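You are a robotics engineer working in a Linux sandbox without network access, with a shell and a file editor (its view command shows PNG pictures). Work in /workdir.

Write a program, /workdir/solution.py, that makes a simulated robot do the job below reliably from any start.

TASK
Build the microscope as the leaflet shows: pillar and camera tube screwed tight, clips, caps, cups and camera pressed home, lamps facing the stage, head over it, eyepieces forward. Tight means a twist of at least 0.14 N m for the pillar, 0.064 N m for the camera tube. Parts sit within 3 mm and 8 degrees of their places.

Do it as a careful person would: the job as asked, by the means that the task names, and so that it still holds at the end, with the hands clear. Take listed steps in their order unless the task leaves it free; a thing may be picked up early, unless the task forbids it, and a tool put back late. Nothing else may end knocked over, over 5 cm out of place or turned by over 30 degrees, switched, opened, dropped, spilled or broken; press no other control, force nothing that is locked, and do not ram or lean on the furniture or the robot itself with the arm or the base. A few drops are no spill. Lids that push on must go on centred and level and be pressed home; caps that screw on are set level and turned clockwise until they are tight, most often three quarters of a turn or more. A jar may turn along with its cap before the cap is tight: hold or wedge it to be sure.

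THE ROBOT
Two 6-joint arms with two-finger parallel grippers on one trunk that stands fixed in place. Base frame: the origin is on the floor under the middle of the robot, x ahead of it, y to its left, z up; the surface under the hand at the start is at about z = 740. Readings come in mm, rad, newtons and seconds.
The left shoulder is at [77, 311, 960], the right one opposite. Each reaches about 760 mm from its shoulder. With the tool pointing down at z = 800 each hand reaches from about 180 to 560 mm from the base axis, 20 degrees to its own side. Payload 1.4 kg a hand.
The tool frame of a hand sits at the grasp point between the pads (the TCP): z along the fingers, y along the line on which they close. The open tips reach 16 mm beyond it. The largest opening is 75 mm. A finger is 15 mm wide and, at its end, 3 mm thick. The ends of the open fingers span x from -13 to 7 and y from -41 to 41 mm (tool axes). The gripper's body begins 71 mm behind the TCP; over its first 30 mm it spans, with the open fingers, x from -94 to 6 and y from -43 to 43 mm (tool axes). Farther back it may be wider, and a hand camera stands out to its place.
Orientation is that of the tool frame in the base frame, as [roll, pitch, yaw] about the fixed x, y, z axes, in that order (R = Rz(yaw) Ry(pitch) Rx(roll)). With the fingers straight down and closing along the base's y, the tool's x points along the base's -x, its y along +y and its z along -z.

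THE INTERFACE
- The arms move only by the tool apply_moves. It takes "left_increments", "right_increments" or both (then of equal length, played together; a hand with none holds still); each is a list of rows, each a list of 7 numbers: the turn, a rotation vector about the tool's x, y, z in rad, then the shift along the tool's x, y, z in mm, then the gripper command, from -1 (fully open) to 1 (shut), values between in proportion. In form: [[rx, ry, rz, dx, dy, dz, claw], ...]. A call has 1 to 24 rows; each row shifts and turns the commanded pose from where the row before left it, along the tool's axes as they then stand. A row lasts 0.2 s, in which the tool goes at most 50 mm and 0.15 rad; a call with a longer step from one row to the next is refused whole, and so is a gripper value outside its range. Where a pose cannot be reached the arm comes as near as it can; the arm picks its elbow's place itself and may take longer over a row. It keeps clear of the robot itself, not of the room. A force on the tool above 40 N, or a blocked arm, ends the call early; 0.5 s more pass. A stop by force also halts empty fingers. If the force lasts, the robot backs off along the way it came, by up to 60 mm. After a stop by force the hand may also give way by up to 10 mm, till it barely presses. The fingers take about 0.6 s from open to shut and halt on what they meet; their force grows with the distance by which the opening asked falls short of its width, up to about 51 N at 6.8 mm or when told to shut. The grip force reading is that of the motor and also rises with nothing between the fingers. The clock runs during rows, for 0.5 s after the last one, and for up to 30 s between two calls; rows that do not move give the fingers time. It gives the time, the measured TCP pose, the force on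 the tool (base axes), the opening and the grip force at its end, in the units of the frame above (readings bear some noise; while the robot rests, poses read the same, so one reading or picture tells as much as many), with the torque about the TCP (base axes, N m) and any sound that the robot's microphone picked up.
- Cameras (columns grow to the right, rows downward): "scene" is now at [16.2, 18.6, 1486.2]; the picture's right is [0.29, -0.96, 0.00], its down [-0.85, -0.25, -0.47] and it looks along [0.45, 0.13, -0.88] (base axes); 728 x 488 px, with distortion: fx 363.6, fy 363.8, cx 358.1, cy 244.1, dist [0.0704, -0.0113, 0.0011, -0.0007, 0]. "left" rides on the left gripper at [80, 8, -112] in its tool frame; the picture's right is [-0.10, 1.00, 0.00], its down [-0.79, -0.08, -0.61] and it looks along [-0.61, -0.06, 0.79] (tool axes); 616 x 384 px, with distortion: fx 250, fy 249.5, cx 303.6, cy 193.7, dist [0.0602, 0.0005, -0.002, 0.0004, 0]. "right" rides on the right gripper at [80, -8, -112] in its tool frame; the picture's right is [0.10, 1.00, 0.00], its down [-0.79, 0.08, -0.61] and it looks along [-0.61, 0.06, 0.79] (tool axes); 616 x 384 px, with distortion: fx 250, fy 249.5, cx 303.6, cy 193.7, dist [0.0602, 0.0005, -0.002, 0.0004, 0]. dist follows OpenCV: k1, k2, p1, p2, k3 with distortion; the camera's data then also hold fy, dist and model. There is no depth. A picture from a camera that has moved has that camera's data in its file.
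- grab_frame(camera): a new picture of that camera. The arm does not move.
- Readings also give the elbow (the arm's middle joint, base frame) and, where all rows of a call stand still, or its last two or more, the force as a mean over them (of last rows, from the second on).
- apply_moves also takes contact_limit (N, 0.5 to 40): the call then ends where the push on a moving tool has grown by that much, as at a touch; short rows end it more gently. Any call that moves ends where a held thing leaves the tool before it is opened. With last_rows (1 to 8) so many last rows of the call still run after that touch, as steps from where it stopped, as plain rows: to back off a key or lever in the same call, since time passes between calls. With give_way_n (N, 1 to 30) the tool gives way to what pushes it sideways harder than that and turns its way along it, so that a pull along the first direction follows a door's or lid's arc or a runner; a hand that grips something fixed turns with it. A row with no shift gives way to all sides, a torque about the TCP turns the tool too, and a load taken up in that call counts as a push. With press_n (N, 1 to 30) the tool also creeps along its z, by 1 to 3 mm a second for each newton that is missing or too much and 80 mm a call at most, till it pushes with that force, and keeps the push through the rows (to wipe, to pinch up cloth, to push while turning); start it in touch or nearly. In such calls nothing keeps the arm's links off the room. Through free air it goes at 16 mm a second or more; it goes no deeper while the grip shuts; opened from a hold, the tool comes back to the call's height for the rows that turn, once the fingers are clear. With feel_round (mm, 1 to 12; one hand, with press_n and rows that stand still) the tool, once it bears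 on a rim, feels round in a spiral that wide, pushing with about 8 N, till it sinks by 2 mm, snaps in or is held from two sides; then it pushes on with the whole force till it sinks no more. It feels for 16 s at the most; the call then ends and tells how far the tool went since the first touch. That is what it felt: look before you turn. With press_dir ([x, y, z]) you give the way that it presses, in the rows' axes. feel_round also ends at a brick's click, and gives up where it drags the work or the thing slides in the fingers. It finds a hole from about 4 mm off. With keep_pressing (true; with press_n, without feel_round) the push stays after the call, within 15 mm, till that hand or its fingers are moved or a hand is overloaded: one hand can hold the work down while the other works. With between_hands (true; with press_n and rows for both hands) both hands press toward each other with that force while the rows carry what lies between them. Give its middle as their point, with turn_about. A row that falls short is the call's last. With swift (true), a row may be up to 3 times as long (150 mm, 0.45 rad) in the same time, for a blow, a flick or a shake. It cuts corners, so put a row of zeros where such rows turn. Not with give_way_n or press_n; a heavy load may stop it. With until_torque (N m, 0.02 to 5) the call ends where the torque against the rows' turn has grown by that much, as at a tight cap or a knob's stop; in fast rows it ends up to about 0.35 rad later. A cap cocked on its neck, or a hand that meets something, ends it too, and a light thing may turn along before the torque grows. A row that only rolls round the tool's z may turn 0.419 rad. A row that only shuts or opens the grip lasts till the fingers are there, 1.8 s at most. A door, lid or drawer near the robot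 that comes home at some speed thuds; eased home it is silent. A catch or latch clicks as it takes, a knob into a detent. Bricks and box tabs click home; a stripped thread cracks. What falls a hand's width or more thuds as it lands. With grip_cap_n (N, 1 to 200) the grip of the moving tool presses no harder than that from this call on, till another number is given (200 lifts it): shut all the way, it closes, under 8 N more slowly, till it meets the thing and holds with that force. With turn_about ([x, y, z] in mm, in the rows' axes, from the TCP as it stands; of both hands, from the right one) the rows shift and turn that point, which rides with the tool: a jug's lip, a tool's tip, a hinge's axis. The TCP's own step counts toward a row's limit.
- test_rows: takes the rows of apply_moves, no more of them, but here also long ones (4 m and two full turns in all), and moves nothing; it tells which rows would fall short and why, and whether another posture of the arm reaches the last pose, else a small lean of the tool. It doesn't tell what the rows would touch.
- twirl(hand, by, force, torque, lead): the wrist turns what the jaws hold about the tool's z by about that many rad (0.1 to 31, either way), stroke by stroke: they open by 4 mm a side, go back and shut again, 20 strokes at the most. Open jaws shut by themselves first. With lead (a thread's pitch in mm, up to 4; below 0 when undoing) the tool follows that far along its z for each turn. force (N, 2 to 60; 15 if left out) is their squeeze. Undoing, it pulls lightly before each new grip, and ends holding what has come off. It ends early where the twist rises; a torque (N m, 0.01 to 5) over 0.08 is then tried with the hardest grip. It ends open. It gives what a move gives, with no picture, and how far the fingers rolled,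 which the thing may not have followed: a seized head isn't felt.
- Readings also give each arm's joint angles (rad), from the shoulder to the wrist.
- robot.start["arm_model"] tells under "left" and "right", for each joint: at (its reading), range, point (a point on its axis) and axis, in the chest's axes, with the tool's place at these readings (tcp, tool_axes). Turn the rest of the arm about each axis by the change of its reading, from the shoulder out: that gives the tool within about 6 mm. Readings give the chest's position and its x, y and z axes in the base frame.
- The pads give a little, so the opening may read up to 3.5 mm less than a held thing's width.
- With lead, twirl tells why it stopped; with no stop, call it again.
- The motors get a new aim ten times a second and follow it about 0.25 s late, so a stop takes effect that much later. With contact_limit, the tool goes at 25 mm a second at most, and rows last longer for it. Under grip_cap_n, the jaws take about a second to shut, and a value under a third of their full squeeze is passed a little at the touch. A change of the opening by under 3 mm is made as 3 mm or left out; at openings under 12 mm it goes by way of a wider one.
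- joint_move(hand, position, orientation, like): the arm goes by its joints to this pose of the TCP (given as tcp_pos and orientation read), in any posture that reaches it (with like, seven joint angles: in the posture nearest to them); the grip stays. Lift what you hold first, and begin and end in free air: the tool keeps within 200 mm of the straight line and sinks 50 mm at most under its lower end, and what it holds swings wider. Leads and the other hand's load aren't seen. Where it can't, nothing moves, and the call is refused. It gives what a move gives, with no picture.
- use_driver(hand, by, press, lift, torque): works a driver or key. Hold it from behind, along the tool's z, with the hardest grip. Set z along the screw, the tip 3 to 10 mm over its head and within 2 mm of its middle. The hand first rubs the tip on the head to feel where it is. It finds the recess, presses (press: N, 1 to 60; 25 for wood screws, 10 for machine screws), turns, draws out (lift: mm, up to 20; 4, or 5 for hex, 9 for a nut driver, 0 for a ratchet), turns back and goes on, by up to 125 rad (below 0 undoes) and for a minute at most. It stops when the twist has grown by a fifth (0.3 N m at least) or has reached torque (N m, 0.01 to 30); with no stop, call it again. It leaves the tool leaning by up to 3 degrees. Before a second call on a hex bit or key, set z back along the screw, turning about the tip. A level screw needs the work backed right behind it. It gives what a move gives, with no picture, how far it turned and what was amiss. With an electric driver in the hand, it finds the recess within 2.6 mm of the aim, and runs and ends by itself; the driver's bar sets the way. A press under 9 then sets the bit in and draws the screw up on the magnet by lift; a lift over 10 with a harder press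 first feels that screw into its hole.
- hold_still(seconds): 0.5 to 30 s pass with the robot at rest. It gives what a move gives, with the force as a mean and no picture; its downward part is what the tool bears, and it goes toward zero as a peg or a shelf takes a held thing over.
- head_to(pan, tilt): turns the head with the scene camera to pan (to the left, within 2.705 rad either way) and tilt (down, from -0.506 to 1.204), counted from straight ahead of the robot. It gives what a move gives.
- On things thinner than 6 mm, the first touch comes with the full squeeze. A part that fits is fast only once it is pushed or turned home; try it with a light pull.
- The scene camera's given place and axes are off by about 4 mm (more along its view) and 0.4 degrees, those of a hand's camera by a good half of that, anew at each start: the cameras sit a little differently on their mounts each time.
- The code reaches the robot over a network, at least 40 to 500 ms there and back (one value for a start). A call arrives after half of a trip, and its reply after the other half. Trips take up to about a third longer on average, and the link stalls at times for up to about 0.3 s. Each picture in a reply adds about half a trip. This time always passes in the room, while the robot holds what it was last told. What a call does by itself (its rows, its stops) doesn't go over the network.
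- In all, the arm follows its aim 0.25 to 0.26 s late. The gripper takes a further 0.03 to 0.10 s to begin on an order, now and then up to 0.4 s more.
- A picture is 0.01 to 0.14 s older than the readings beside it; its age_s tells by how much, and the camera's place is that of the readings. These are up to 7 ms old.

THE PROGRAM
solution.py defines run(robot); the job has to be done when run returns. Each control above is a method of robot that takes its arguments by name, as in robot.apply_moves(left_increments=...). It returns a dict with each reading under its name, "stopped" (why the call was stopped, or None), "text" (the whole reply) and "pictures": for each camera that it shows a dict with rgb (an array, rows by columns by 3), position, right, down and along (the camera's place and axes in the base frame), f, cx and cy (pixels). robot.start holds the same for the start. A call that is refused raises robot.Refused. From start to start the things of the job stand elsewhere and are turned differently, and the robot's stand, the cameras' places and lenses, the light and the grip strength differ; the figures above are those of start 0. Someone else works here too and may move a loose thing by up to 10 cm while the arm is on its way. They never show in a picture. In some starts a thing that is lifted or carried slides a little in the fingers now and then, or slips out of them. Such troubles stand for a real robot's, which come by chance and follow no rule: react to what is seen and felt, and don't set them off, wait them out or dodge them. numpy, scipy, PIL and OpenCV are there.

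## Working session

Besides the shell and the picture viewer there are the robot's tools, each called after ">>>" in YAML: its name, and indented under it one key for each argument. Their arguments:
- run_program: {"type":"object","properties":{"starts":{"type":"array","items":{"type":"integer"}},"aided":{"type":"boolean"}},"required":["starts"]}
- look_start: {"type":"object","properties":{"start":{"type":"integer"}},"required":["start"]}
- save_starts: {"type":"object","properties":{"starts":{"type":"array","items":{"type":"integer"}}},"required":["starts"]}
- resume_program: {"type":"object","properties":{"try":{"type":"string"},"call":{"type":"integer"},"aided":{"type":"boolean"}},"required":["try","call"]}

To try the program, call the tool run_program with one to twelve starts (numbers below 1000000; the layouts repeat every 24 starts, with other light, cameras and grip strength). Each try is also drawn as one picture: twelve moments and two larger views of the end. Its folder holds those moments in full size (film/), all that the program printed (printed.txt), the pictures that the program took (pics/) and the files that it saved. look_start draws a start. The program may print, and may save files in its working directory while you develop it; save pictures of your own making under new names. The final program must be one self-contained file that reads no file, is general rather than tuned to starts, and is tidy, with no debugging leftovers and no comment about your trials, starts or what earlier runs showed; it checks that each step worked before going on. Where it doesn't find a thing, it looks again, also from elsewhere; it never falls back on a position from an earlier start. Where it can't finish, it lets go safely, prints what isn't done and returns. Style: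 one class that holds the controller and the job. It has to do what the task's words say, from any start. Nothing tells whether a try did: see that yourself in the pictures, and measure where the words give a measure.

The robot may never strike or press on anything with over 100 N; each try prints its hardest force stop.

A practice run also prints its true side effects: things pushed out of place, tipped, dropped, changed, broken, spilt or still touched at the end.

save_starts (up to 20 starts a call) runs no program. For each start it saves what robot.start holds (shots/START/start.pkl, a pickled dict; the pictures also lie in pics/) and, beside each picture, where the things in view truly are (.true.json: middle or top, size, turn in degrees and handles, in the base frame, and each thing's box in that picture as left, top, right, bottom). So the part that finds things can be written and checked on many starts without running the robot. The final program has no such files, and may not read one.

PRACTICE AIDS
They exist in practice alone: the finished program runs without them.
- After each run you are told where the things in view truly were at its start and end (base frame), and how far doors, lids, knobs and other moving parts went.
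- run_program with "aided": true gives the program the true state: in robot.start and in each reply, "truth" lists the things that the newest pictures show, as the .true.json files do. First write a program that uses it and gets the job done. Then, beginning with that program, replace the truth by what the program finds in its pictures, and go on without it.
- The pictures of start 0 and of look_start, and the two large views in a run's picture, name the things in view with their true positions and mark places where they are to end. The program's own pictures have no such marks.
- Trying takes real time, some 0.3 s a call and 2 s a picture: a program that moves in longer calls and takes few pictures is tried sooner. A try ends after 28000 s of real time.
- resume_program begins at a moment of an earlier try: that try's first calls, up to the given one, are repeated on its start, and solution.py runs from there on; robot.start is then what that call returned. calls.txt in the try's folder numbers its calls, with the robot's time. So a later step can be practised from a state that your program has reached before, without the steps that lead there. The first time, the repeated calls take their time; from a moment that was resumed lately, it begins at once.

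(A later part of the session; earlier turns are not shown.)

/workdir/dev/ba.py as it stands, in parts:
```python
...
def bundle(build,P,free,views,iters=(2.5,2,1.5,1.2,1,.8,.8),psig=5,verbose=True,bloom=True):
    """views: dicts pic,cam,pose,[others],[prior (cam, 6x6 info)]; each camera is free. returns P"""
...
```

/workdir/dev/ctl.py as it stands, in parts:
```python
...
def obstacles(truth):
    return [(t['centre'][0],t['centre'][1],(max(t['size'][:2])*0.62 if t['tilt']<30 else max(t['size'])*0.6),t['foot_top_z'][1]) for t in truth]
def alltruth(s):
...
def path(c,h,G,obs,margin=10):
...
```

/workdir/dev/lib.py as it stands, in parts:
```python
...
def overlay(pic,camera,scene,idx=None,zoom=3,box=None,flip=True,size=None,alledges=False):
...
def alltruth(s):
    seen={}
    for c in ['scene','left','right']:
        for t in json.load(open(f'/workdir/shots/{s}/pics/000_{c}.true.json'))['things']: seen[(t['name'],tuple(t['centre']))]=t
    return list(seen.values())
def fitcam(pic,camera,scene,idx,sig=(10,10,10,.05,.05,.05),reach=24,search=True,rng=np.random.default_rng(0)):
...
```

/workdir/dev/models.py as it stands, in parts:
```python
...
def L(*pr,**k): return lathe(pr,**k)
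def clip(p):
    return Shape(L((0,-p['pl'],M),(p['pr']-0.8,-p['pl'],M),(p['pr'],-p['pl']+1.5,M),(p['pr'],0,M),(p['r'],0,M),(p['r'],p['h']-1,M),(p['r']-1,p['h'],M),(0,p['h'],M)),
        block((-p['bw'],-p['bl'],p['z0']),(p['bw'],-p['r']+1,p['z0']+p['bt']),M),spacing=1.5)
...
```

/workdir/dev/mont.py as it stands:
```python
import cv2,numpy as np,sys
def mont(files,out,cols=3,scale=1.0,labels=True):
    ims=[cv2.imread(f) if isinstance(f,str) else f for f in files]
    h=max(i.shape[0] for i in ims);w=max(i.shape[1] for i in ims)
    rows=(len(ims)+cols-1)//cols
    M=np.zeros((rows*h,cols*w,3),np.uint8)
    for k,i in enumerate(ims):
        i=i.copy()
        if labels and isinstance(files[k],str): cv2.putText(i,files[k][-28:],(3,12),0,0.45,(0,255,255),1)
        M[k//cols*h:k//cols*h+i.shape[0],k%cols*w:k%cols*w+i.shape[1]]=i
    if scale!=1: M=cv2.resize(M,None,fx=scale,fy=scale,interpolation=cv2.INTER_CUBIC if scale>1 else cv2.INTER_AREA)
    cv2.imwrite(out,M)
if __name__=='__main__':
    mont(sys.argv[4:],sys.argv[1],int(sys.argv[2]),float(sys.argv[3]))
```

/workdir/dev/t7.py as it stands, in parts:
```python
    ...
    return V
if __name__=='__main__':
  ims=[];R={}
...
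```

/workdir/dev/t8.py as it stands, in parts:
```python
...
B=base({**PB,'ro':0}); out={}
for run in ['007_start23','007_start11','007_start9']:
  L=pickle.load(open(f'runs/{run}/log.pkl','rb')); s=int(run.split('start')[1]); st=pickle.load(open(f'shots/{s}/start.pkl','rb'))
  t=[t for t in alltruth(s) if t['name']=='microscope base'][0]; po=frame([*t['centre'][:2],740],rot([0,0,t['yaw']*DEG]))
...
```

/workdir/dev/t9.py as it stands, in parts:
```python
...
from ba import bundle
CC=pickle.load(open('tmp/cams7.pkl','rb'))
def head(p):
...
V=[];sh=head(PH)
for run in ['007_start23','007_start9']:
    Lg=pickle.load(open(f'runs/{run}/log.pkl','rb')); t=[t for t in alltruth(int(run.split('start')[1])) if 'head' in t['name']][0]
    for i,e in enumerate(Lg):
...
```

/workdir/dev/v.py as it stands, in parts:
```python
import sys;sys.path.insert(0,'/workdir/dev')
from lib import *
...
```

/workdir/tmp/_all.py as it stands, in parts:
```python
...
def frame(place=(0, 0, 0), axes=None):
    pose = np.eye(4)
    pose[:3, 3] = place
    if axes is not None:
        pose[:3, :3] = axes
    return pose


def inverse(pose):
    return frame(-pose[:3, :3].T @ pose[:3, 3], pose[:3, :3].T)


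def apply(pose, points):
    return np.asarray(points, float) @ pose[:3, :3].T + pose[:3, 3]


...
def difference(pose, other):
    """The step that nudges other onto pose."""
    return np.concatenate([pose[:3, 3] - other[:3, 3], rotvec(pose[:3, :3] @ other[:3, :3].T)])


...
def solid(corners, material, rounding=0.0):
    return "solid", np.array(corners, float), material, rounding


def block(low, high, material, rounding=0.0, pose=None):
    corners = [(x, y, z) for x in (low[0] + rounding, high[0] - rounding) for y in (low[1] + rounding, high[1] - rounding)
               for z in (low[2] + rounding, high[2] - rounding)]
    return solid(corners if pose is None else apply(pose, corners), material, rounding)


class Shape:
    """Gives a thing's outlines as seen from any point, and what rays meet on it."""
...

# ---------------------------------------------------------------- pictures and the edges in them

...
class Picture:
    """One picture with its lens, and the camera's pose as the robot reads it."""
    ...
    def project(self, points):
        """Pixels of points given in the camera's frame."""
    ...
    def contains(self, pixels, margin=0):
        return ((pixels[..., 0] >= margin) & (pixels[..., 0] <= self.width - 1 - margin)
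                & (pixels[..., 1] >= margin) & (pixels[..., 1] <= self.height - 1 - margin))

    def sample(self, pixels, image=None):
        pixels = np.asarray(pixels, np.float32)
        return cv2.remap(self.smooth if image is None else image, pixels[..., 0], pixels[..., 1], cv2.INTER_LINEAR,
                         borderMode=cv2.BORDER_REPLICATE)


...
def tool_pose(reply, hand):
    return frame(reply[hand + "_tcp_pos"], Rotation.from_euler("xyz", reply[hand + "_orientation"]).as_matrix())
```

View /workdir/tmp/a.png

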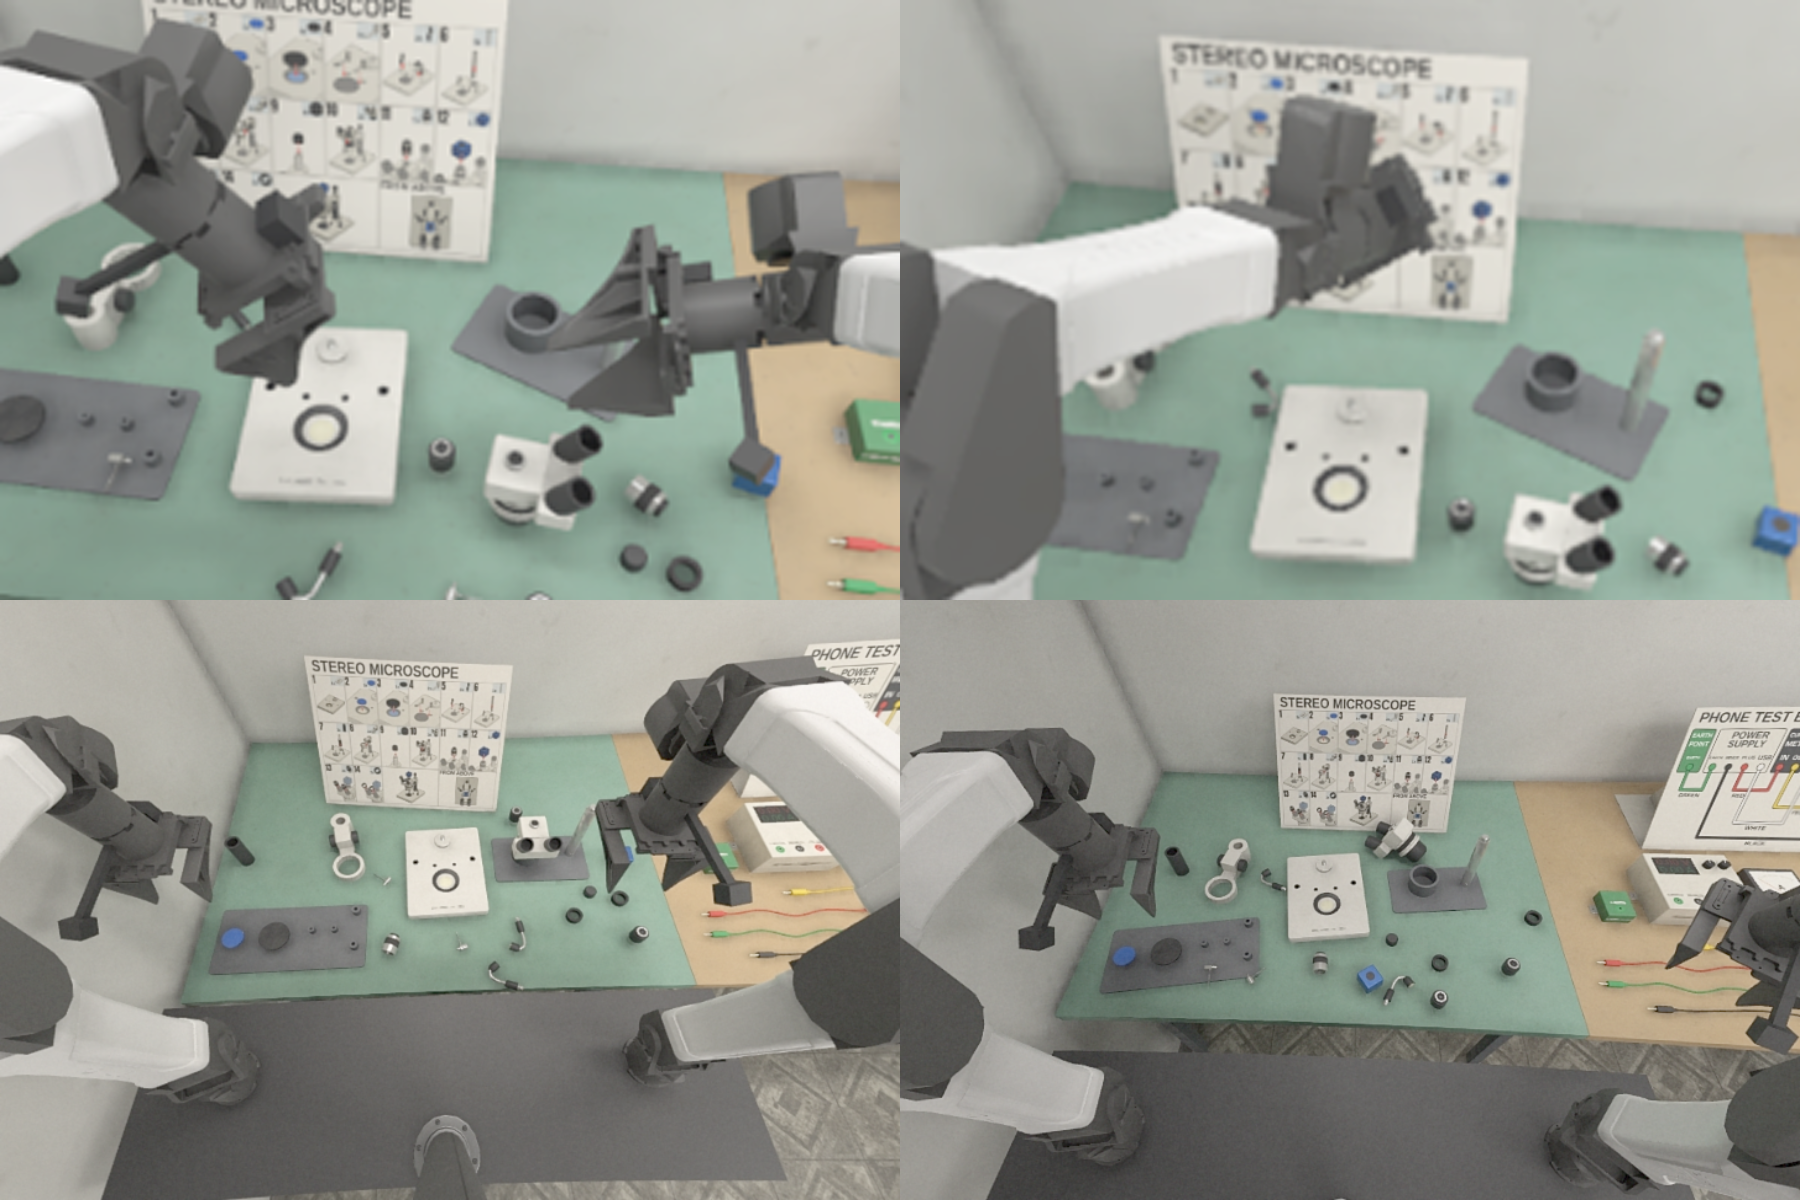

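```bash
cd /workdir; cat > dev/t11.py <<'E'
from models import *
from ba import bundle
CC=pickle.load(open('tmp/cams7.pkl','rb')); T=TRAY
def tray(p):
    def post(x,y,r,ri,h): return L((r,p['t'],T),(r,h,T),(ri,h,B),(0,h,B),at=(x,y,0))
    return Shape(block((p['x0'],p['y0'],0),(p['x1'],p['y1'],p['t']),T),
      L((0,14,B),(30,14,B),(30,19,B),(0,19,B)),L((0,14,BLUE),(20,14,BLUE),(20,17,BLUE),(0,17,BLUE),at=(-80,0,0)),
      post(p['c1'],p['cy'],6,3,p['ch']),post(p['c2'],p['cy'],6,3,p['ch']),post(p['l1'],p['ly1'],9,4.5,p['lh']),post(p['l2'],p['ly2'],9,4.5,p['lh']))
PT=dict(x0=-120,x1=175,y0=-65,y1=65,t=4,c1=65,c2=105,cy=5,ch=16,l1=150,l2=150,ly1=45,ly2=-25,lh=18)
def ortho(pic,C,F,z,xr,yr,s=2.5):
    gx,gy=np.meshgrid(np.arange(*xr,1/s),np.arange(yr[1],yr[0],-1/s)); P=apply(inverse(C)@F,np.stack([gx,gy,0*gx+z],-1))
    im=pic.sample(pic.project(P),pic.rgb[...,::-1].copy()); im=(255*np.clip(im/255.*1.5,0,1)**0.8).astype(np.uint8)
    for x in range(xr[0],xr[1],20): cv2.putText(im,str(x),(int((x-xr[0])*s)-8,22),0,0.35,(0,255,255),1); cv2.line(im,(int((x-xr[0])*s),0),(int((x-xr[0])*s),10),(0,255,255))
    for y in range(yr[0],yr[1],20): cv2.putText(im,str(y),(12,int((yr[1]-y)*s)+4),0,0.35,(0,255,255),1); cv2.line(im,(0,int((yr[1]-y)*s)),(10,int((yr[1]-y)*s)),(0,255,255))
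    return im
if __name__=='__main__':
  ims=[]
  for run,ids in (('007_start23',(24,27)),('007_start11',(14,16)),('007_start9',(24,26))):
    Lg=pickle.load(open(f'runs/{run}/log.pkl','rb')); t=[t for t in alltruth(int(run.split('start')[1])) if 'plate' in t['name']][0]; F=frame([*t['centre'][:2],740],rot([0,0,t['yaw']*DEG]))
    for i in ids: ims.append(ortho(Picture(Lg[i]['pic']),CC[run,i],F,4,(-140,220),(-100,100)))
  for run,ids in (('007_start23',(9,10)),):
    Lg=pickle.load(open(f'runs/{run}/log.pkl','rb')); t=[t for t in alltruth(int(run.split('start')[1])) if t['name']=='pillar'][0]; F=frame([*t['centre'][:2],740],rot([0,0,t['yaw']*DEG]))
    for i in ids: ims.append(ortho(Picture(Lg[i]['pic']),CC[run,i],F,4,(-220,140),(-100,100)))
  mont(ims,'tmp/a.png',2)
E
python dev/t11.py
```

```text
(no output)
```

View /workdir/tmp/a.png

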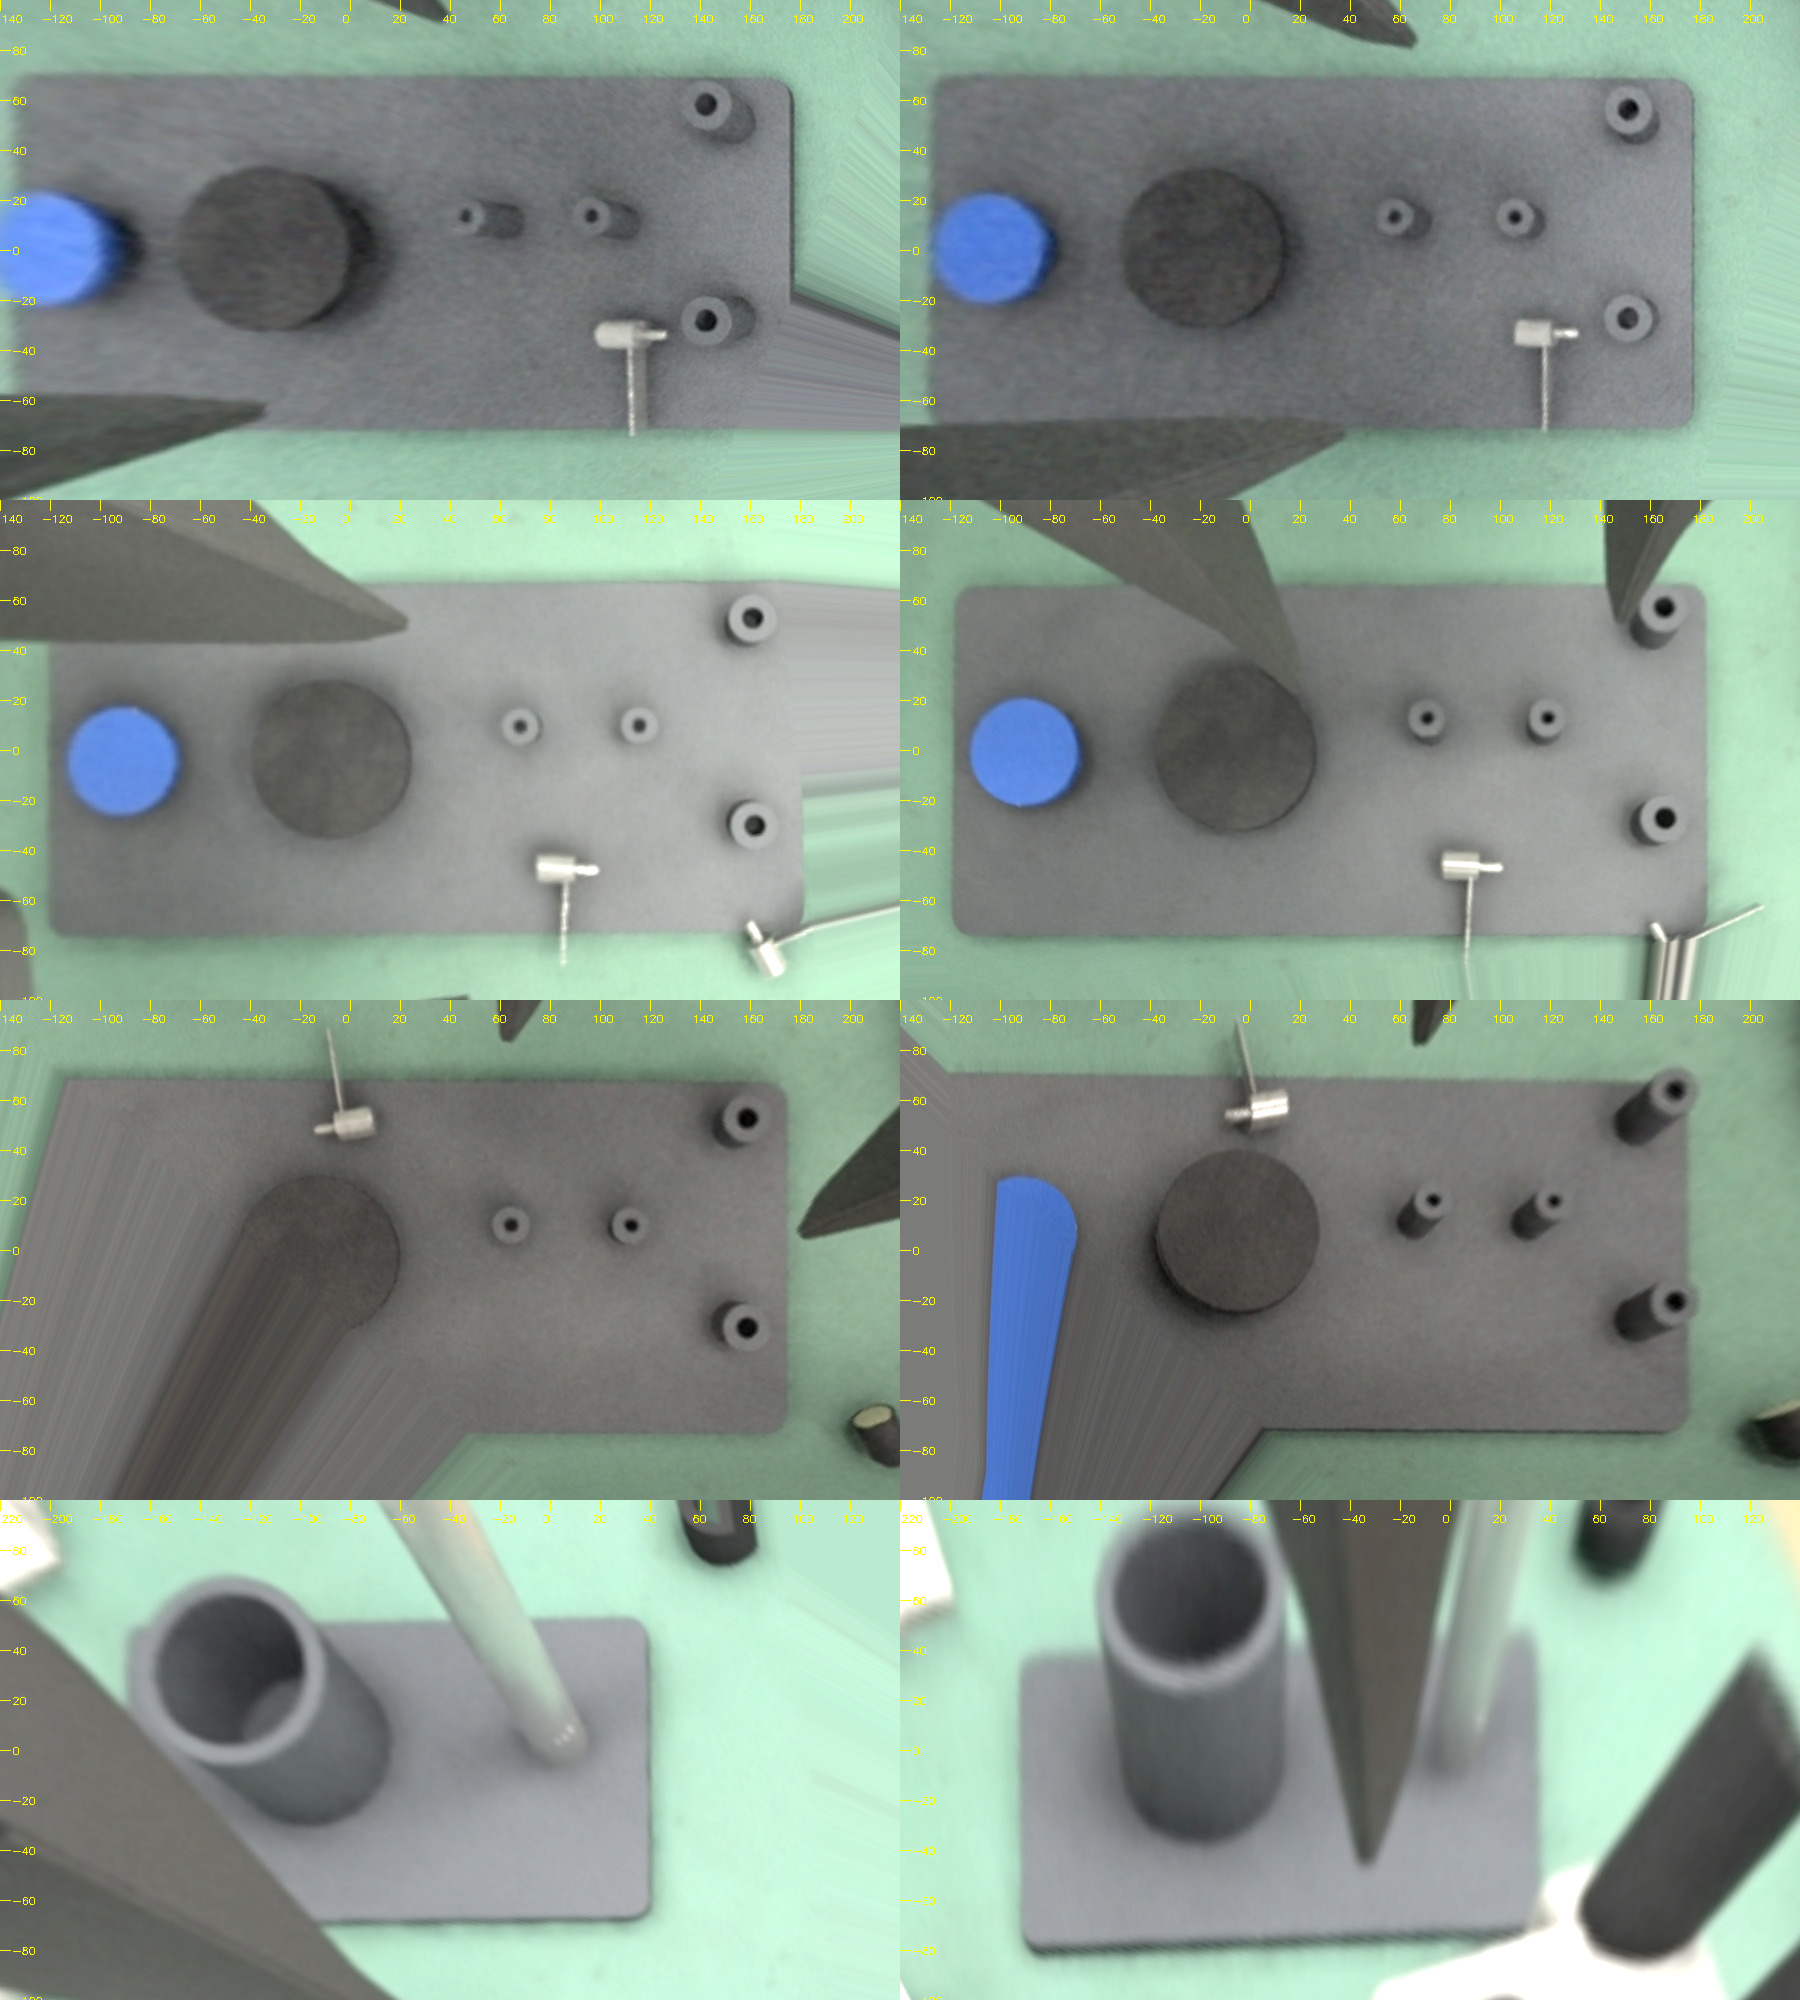

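```bash
cd /workdir
cat > /tmp/k.py <<'E'
import sys;sys.path.insert(0,'/workdir/dev')
from lib import *
ims=[]
def crop(pic,c,r,flip,lab):
    u=pic.project(apply(inverse(pic.read),c)); d=np.linalg.norm(np.array(c)-pic.read[:3,3]); r=r*pic.lens[0,0]/d
    im=overlay(pic,pic.read,[],box=(u[0]-r,u[1]-r,u[0]+r,u[1]+r),zoom=300/2/r,flip=flip); cv2.putText(im,lab,(3,14),0,0.5,(0,255,255),1); return im
for s in range(24):
    t=[t for t in alltruth(s) if 'head' in t['name']][0]; print(s,t['centre'],t['yaw'],t['tilt'],t['foot_top_z'],'|',[(t['name'][-4:],t['centre'][2],t['tilt']) for t in alltruth(s) if t['name'][-4:] in('clip','lamp') and (t['tilt']!=90 or t['centre'][2] not in(745,748))],[(t['name'],t['centre'][2],t['tilt']) for t in alltruth(s) if t['name'][-4:] not in('clip','lamp','head','tube') and t['tilt']])
    if t['tilt']>3:
        st=pickle.load(open(f'shots/{s}/start.pkl','rb'))
        for c in ('scene','right'):
            pic=Picture(st['pictures'][c])
            if pic.contains(pic.project(apply(inverse(pic.read),t['centre']))): ims.append(crop(pic,t['centre'],100,c!='scene',f'{s} {t["tilt"]}'))
L=pickle.load(open('runs/007_start11/log.pkl','rb')); ims.append(crop(Picture(L[7]['pic']),[680,-107,772],110,True,'11'))
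L=pickle.load(open('runs/006_start0/log.pkl','rb')); t=[t for t in alltruth(0) if 'head' in t['name']][0]
for e in [e for e in L if 'head' in e['tag']][:4]: ims.append(crop(Picture(e['pic']),t['centre'],110,True,'0'))
mont(ims,'tmp/a.png',6)
E
python /tmp/k.py
```

```text
0 [485.0, -49.0, 809.0] 69.0 6 [742.0, 877.0] | [] []
1 [501.0, -168.0, 811.0] -90.0 0 [749.0, 872.0] | [('lamp', 749.0, 93), ('clip', 750.0, 90)] []
2 [490.0, -205.0, 811.0] -90.0 0 [749.0, 872.0] | [] []
3 [496.0, -118.0, 807.0] -93.0 0 [745.0, 868.0] | [('clip', 750.0, 90)] []
4 [450.0, -294.0, 802.0] -122.0 0 [740.0, 863.0] | [('lamp', 749.0, 91), ('clip', 749.0, 90), ('clip', 750.0, 90)] []
5 [776.0, -157.0, 802.0] -112.0 0 [740.0, 863.0] | [('lamp', 748.0, 89), ('lamp', 752.0, 89)] []
6 [738.0, -299.0, 772.0] 82.0 61 [698.0, 847.0] | [('lamp', 753.0, 89), ('lamp', 753.0, 90), ('clip', 750.0, 90)] []
7 [637.0, -248.0, 772.0] 27.0 61 [698.0, 847.0] | [('lamp', 751.0, 95), ('clip', 750.0, 90)] []
8 [812.0, -232.0, 802.0] 95.0 0 [740.0, 863.0] | [('lamp', 751.0, 95), ('clip', 745.0, 66)] []
9 [261.0, 17.0, 802.0] -108.0 0 [740.0, 863.0] | [('clip', 749.0, 90)] []
10 [648.0, -169.0, 802.0] 21.0 0 [740.0, 863.0] | [] []
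11 [680.0, -107.0, 772.0] 150.0 61 [698.0, 847.0] | [('clip', 749.0, 90), ('clip', 750.0, 96)] []
12 [372.0, -115.0, 802.0] -63.0 0 [740.0, 863.0] | [('clip', 750.0, 90)] []
13 [474.0, -204.0, 802.0] 89.0 0 [740.0, 863.0] | [] []
14 [639.0, -107.0, 802.0] -106.0 0 [740.0, 863.0] | [('lamp', 754.0, 104)] []
15 [637.0, -321.0, 802.0] -27.0 0 [740.0, 863.0] | [('lamp', 752.0, 89), ('clip', 747.0, 90)] []
16 [745.0, -190.0, 782.0] -136.0 90 [724.0, 841.0] | [('lamp', 751.0, 95), ('clip', 750.0, 90)] []
17 [409.0, -5.0, 802.0] 74.0 0 [740.0, 863.0] | [('lamp', 753.0, 90)] []
18 [461.0, -146.0, 807.0] 108.0 8 [738.0, 876.0] | [('clip', 749.0, 90)] []
19 [689.0, -84.0, 772.0] 55.0 61 [698.0, 847.0] | [] []
20 [567.0, -228.0, 806.0] -104.0 7 [737.0, 875.0] | [('clip', 750.0, 90)] []
21 [458.0, -188.0, 811.0] -104.0 0 [749.0, 872.0] | [('lamp', 751.0, 95), ('lamp', 753.0, 90), ('clip', 750.0, 90)] []
22 [725.0, -264.0, 802.0] 47.0 0 [740.0, 863.0] | [] []
23 [394.0, -50.0, 802.0] -7.0 0 [740.0, 863.0] | [('clip', 750.0, 90)] []
```

View /workdir/tmp/a.png

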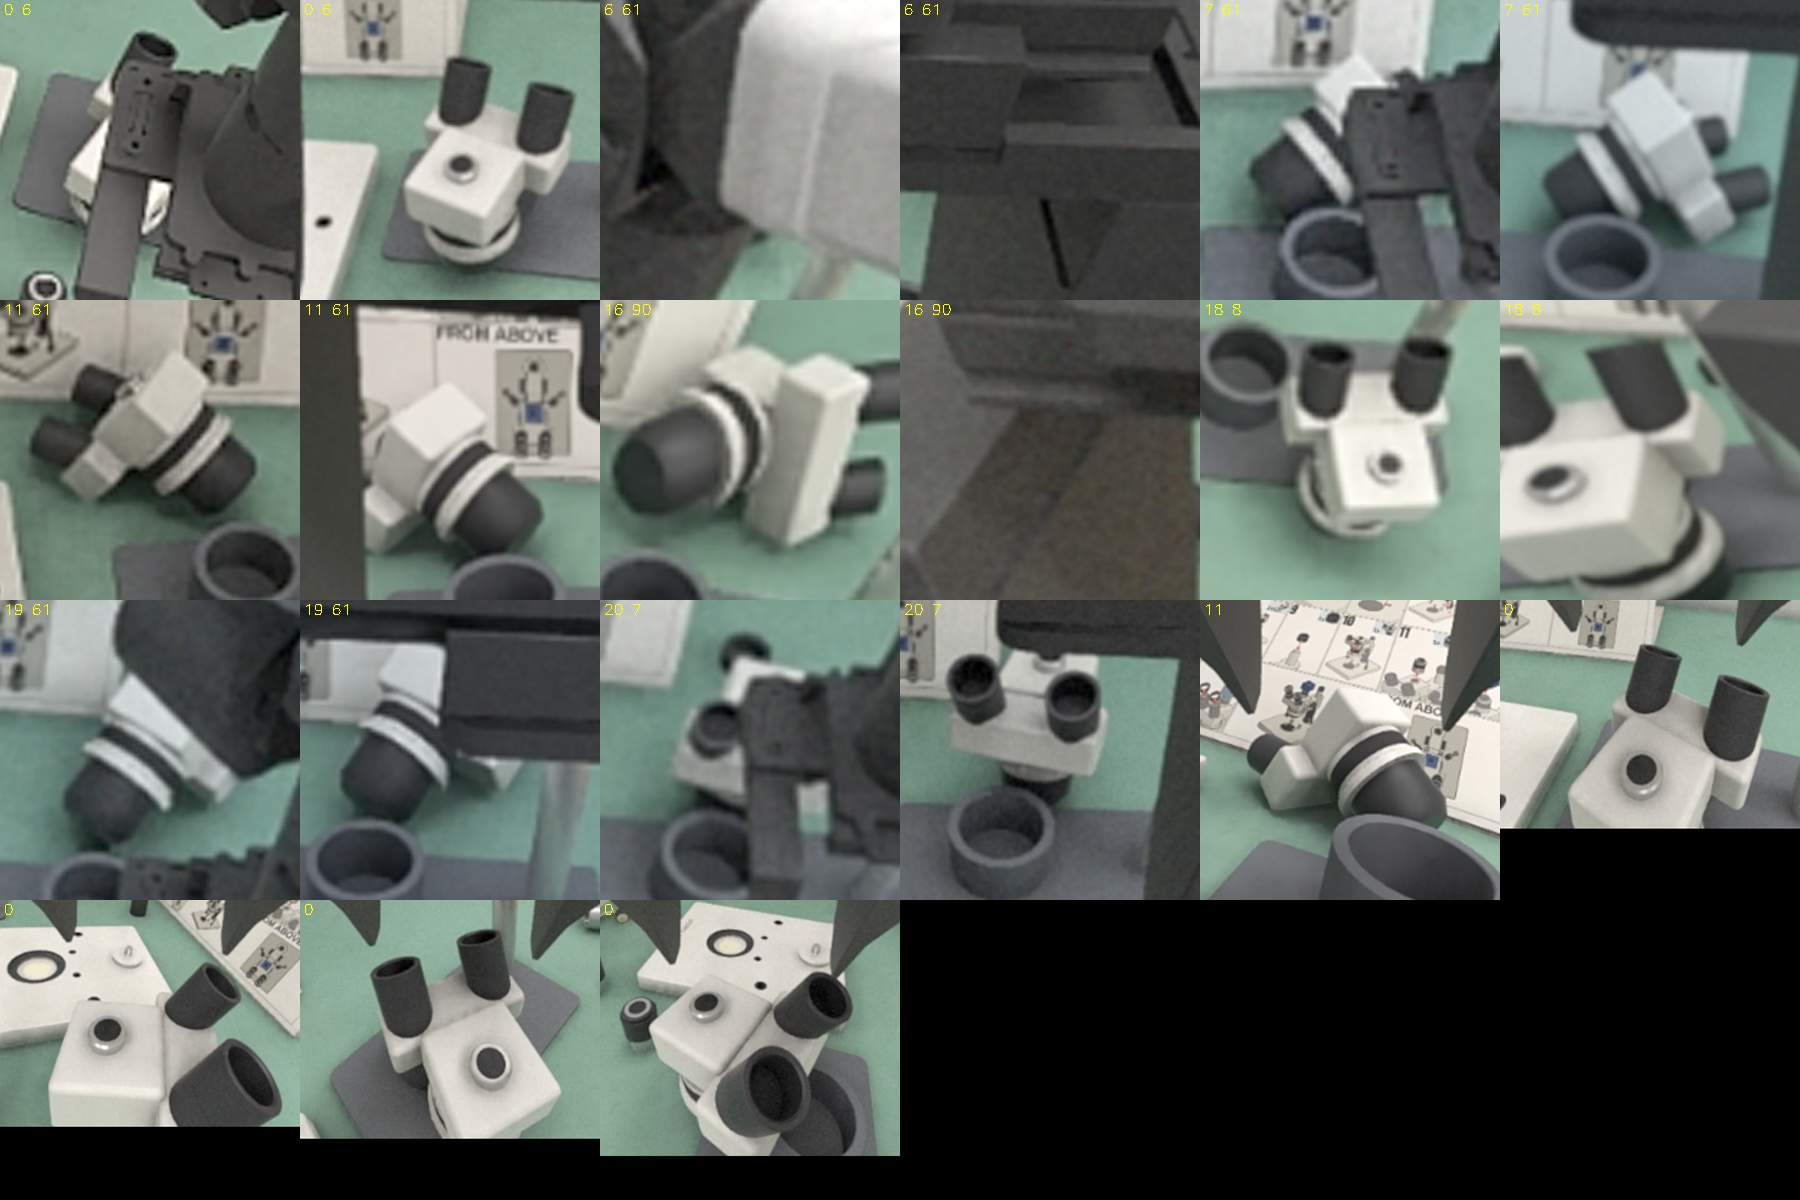

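```bash
cd /workdir; cat > /tmp/k.py <<'E'
import sys;sys.path.insert(0,'/workdir/dev')
from lib import *
def ortho(pic,C,z,xr=(60,1060),yr=(-600,860),s=0.42):
    gy,gx=np.meshgrid(np.arange(yr[1],yr[0],-1/s),np.arange(xr[1],xr[0],-1/s)); P=apply(inverse(C),np.stack([gx,gy,0*gx+z],-1)); u=pic.project(P)
    im=pic.sample(u,pic.rgb[...,::-1].copy())*pic.contains(u)[...,None].astype(np.uint8)
    for y in range(-600,900,100): cv2.putText(im,str(y),(int((yr[1]-y)*s)-8,22),0,0.3,(0,0,255),1); cv2.line(im,(int((yr[1]-y)*s),0),(int((yr[1]-y)*s),10),(0,0,255))
    for x in range(100,1100,100): cv2.putText(im,str(x),(12,int((xr[1]-x)*s)+4),0,0.3,(0,0,255),1); cv2.line(im,(0,int((xr[1]-x)*s)),(10,int((xr[1]-x)*s)),(0,0,255))
    return im
ims=[]
for s in (0,1,2,4,5,6,8,13,14,16,22,23):
    st=pickle.load(open(f'shots/{s}/start.pkl','rb')); pic=Picture(st['pictures']['scene']); im=ortho(pic,pic.read,740); cv2.putText(im,str(s),(40,50),0,0.7,(0,255,255),2); ims.append(im)
mont(ims,'tmp/a.png',3)
E
python /tmp/k.py
```

```text
(no output)
```

View /workdir/tmp/a.png

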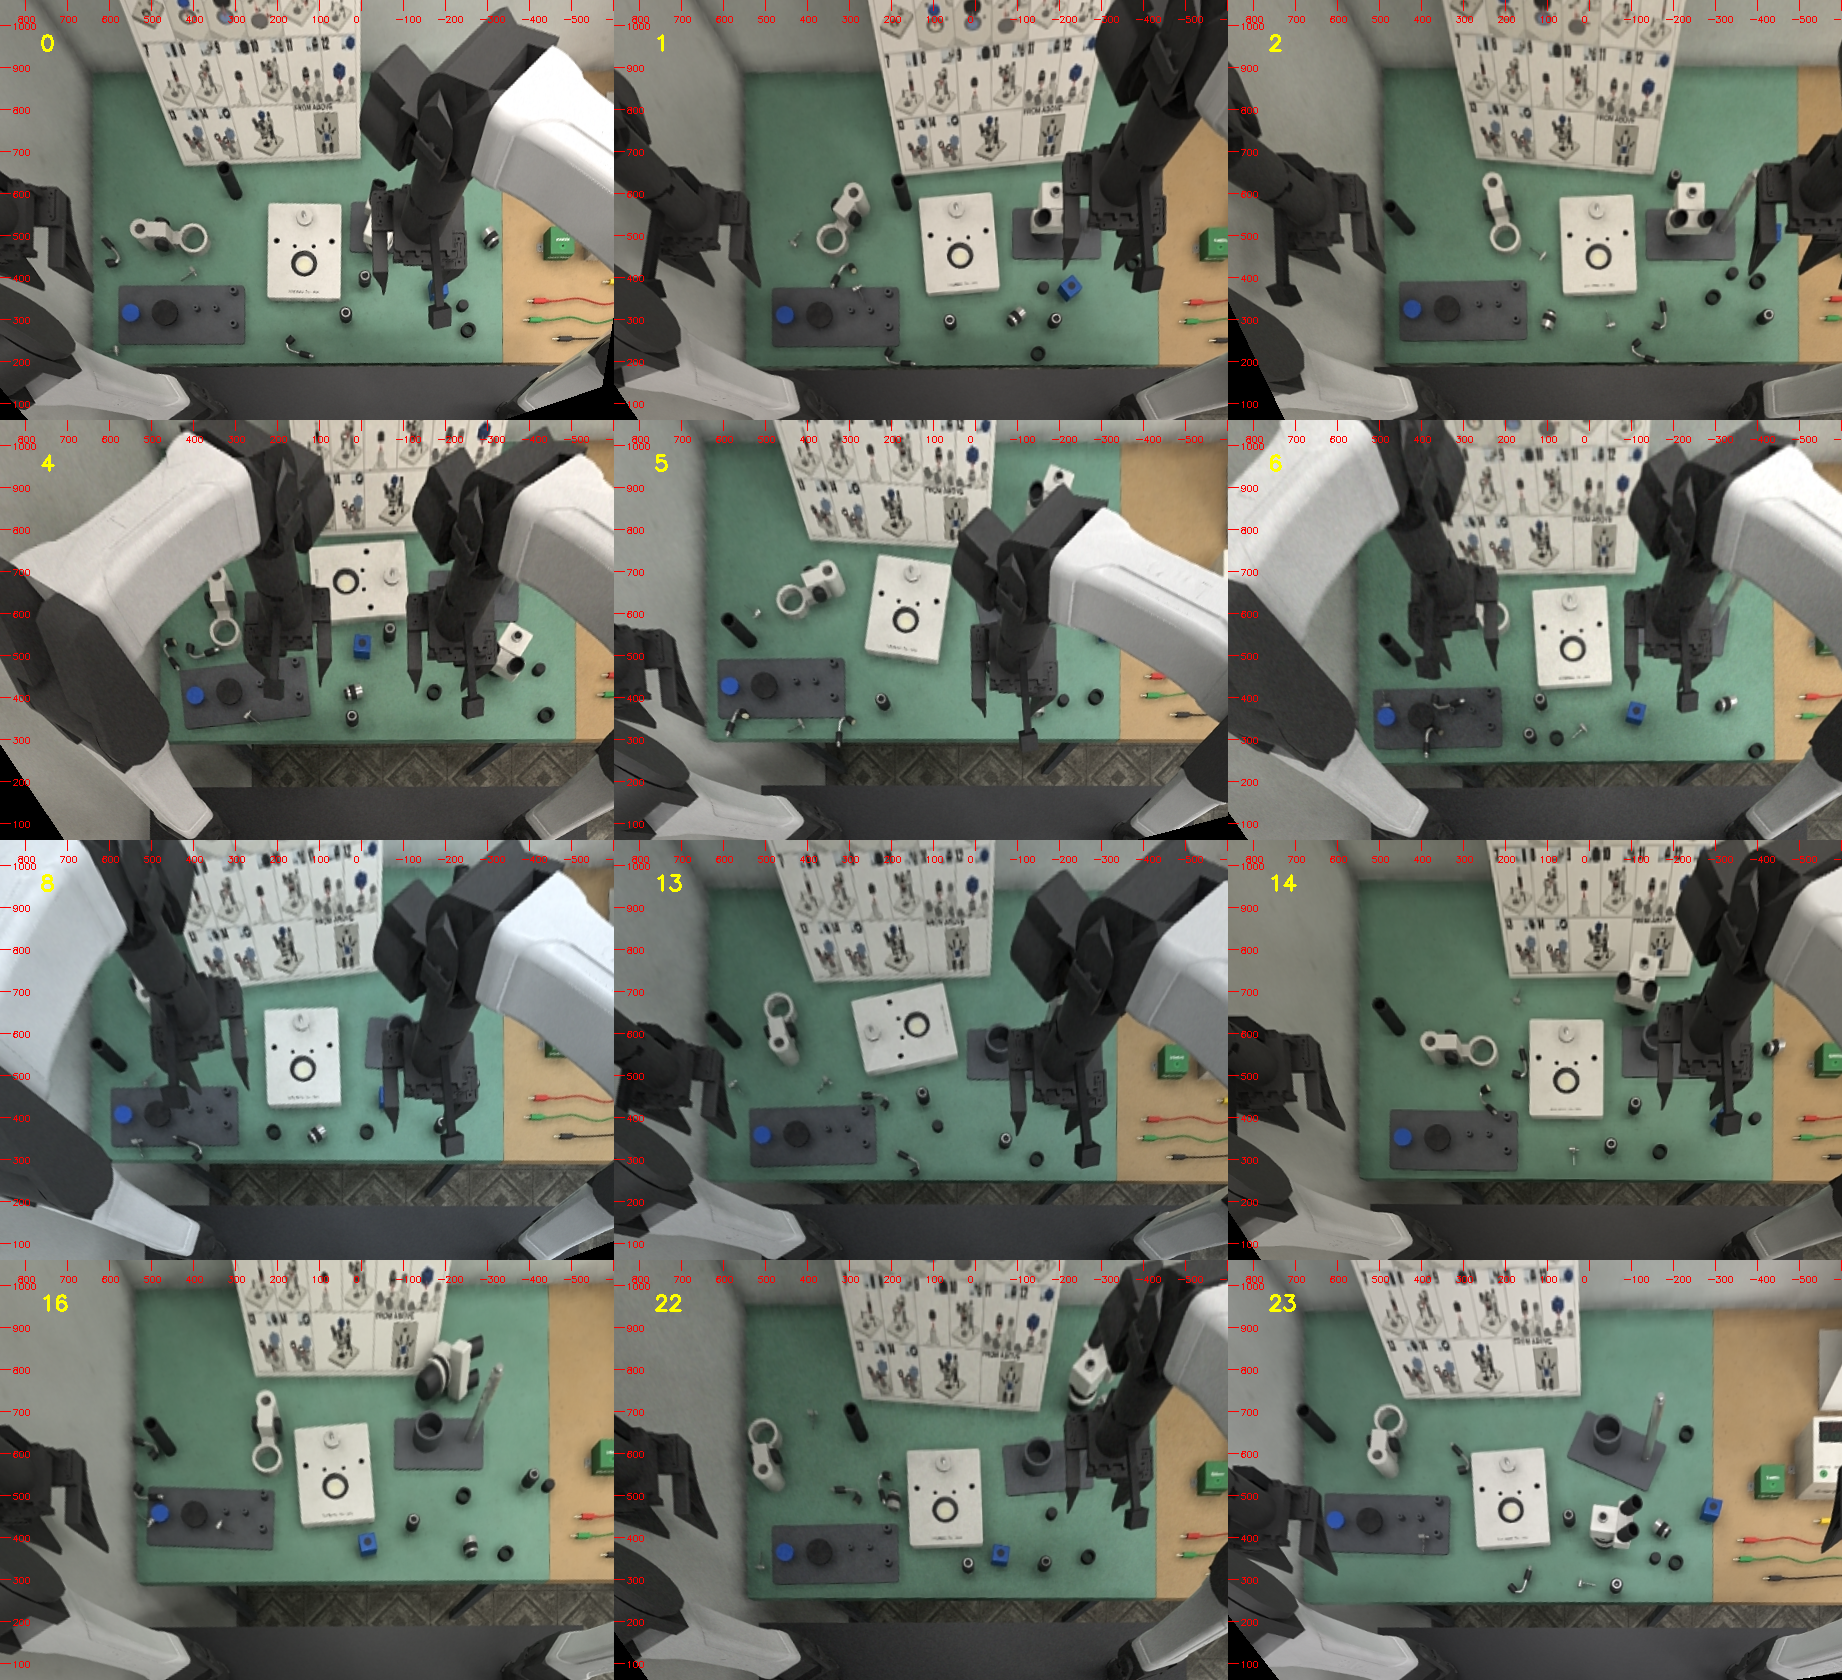

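```bash
cd /workdir; cat > dev/t12.py <<'E'
from models import *
from ba import bundle
def fing(p,s,w):
    sec=lambda z,xb,y0,y1:[(x,s*(w/2+y),z) for x in (p['xf'],xb) for y in (y0,y1)]
    return [solid(sec(p['z0'],p['b0'],p['i0'],p['t0'])+sec(p['z1'],p['b1'],p['i1'],p['t1']),HAND),solid(sec(p['z1'],p['b1'],p['i1'],p['t1'])+sec(p['z2'],p['b2'],p['i2'],p['t2'])+sec(-62,-55,p['i2']+1.1,p['t3']),HAND)]
def hand(p,w=75): return Shape(*fing(p,1,w),*fing(p,-1,w),block((-94,-43,-101),(6,43,-70),HAND),block((-2,-w/2-23,-68),(8.3,72-w/2,-60),HAND))
PF=dict(xf=7.5,z0=16.2,b0=-4,i0=0.01,t0=2,z1=-12,b1=-25,i1=0.1,t1=6,z2=-52,b2=-52,i2=3,t2=23.5,t3=23.6)
V=[]
for s in range(24):
    st=pickle.load(open(f'shots/{s}/start.pkl','rb'))
    for h in SIDE:
        pic=Picture(st['pictures'][h]); T=tool_pose(st,h)
        V.append(dict(pic=pic,cam=pic.read,pose=T,prior=(pic.read,np.diag(1/np.array([2,2,2,.005,.005,.005])**2)),h=h))
for v in V: v['cam']=fitcam(v['pic'],v['cam'],[(hand(PF),v['pose'])],[0],sig=(2,2,2,.005,.005,.005),reach=12)[0]
P=PF
for it in range(2): P=bundle(hand,P,[k for k in P if k not in('z0','i0','xf')],V,psig=2,bloom=False)
for h in SIDE:
    D=np.array([difference(inverse(v['pose'])@v['cam'],inverse(v['pose'])@v['pic'].read) for v in V if v['h']==h]); print(h,D.mean(0)*[1,1,1,57,57,57],D.std(0)*[1,1,1,57,57,57])
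    R=np.array([difference(inverse(v['pose'])@v['pic'].read,inverse(V[0]['pose'])@V[0]['pic'].read) for v in V if v['h']==h]); print('  read mount sd',R.std(0)*[1,1,1,57,57,57])
    R=np.array([difference(inverse(v['pose'])@v['cam'],inverse(V[0]['pose'])@V[0]['cam']) for v in V if v['h']==h]); print('  fit mount sd',R.std(0)*[1,1,1,57,57,57])
mont([overlay(V[i]['pic'],V[i]['cam'],[(hand(P),V[i]['pose'])],box=(90,140,520,384),zoom=2.1,alledges=True) for i in (3,8,11,20)],'tmp/a.png',2)
from t11 import tray,PT,CC
V=[]
PT.update(x1=180,y0=-70,y1=70,t=5,c1=70,c2=115,cy=12,l1=158,l2=158,ly1=52,ly2=-28,ch=19,lh=22)
for run in ('007_start23','007_start11','007_start9'):
    Lg=pickle.load(open(f'runs/{run}/log.pkl','rb')); t=[t for t in alltruth(int(run.split('start')[1])) if 'plate' in t['name']][0]; F=frame([*t['centre'][:2],740],rot([0,0,t['yaw']*DEG]))
    for i,e in enumerate(Lg):
        if e['tag']=='tray':
            pic=Picture(e['pic']); C=fitcam(pic,CC[run,i],[(tray(PT),F)],[0],sig=(4,4,2,.01,.01,.01),reach=20)[0]; V.append(dict(pic=pic,cam=C,pose=F,prior=(CC[run,i],np.diag(1/np.array([4,4,2,.008,.008,.008])**2)/4)))
P=bundle(tray,PT,[k for k in PT],V,psig=3,bloom=False)
E
python dev/t12.py
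```

```text
b0=-3.32(0.09) t0=2.81(0.03) z1=-9.08(0.10) b1=-22.83(0.13) i1=-0.09(0.04) t1=6.89(0.03) z2=-50.31(0.08) b2=-62.10(0.75) i2=3.43(0.18) t2=23.53(0.03) t3=24.14(0.02) bloom 0.00 score 0.62 rms 0.51
b0=-3.02(0.10) t0=2.98(0.03) z1=-8.01(0.10) b1=-19.78(0.12) i1=-0.58(0.04) t1=6.72(0.04) z2=-50.15(0.08) b2=-69.50(0.73) i2=5.11(0.17) t2=23.66(0.03) t3=24.12(0.02) bloom 0.00 score 0.63 rms 0.50
left [ 1.26  1.35 -0.23  0.24  0.25  0.1 ] [2.05 1.12 1.59 0.15 0.15 0.18]
  read mount sd [0.84 0.63 0.29 0.07 0.07 0.06]
  fit mount sd [1.82 0.89 1.5  0.14 0.15 0.18]
right [ 1.12 -0.69 -0.22 -0.23  0.14 -0.17] [1.71 1.   2.26 0.22 0.16 0.15]
  read mount sd [0.75 0.61 0.13 0.06 0.06 0.05]
  fit mount sd [1.67 1.01 2.27 0.21 0.16 0.15]
x0=-118.97(0.14) x1=182.20(0.12) y0=-70.94(0.06) y1=71.16(0.08) t=2.94(0.10) c1=71.80(0.08) c2=116.76(0.09) cy=12.08(0.06) ch=18.22(0.09) l1=159.78(0.12) l2=159.71(0.11) ly1=52.44(0.09) ly2=-25.98(0.07) lh=20.34(0.09) bloom 0.00 score 0.67 rms 0.51
```

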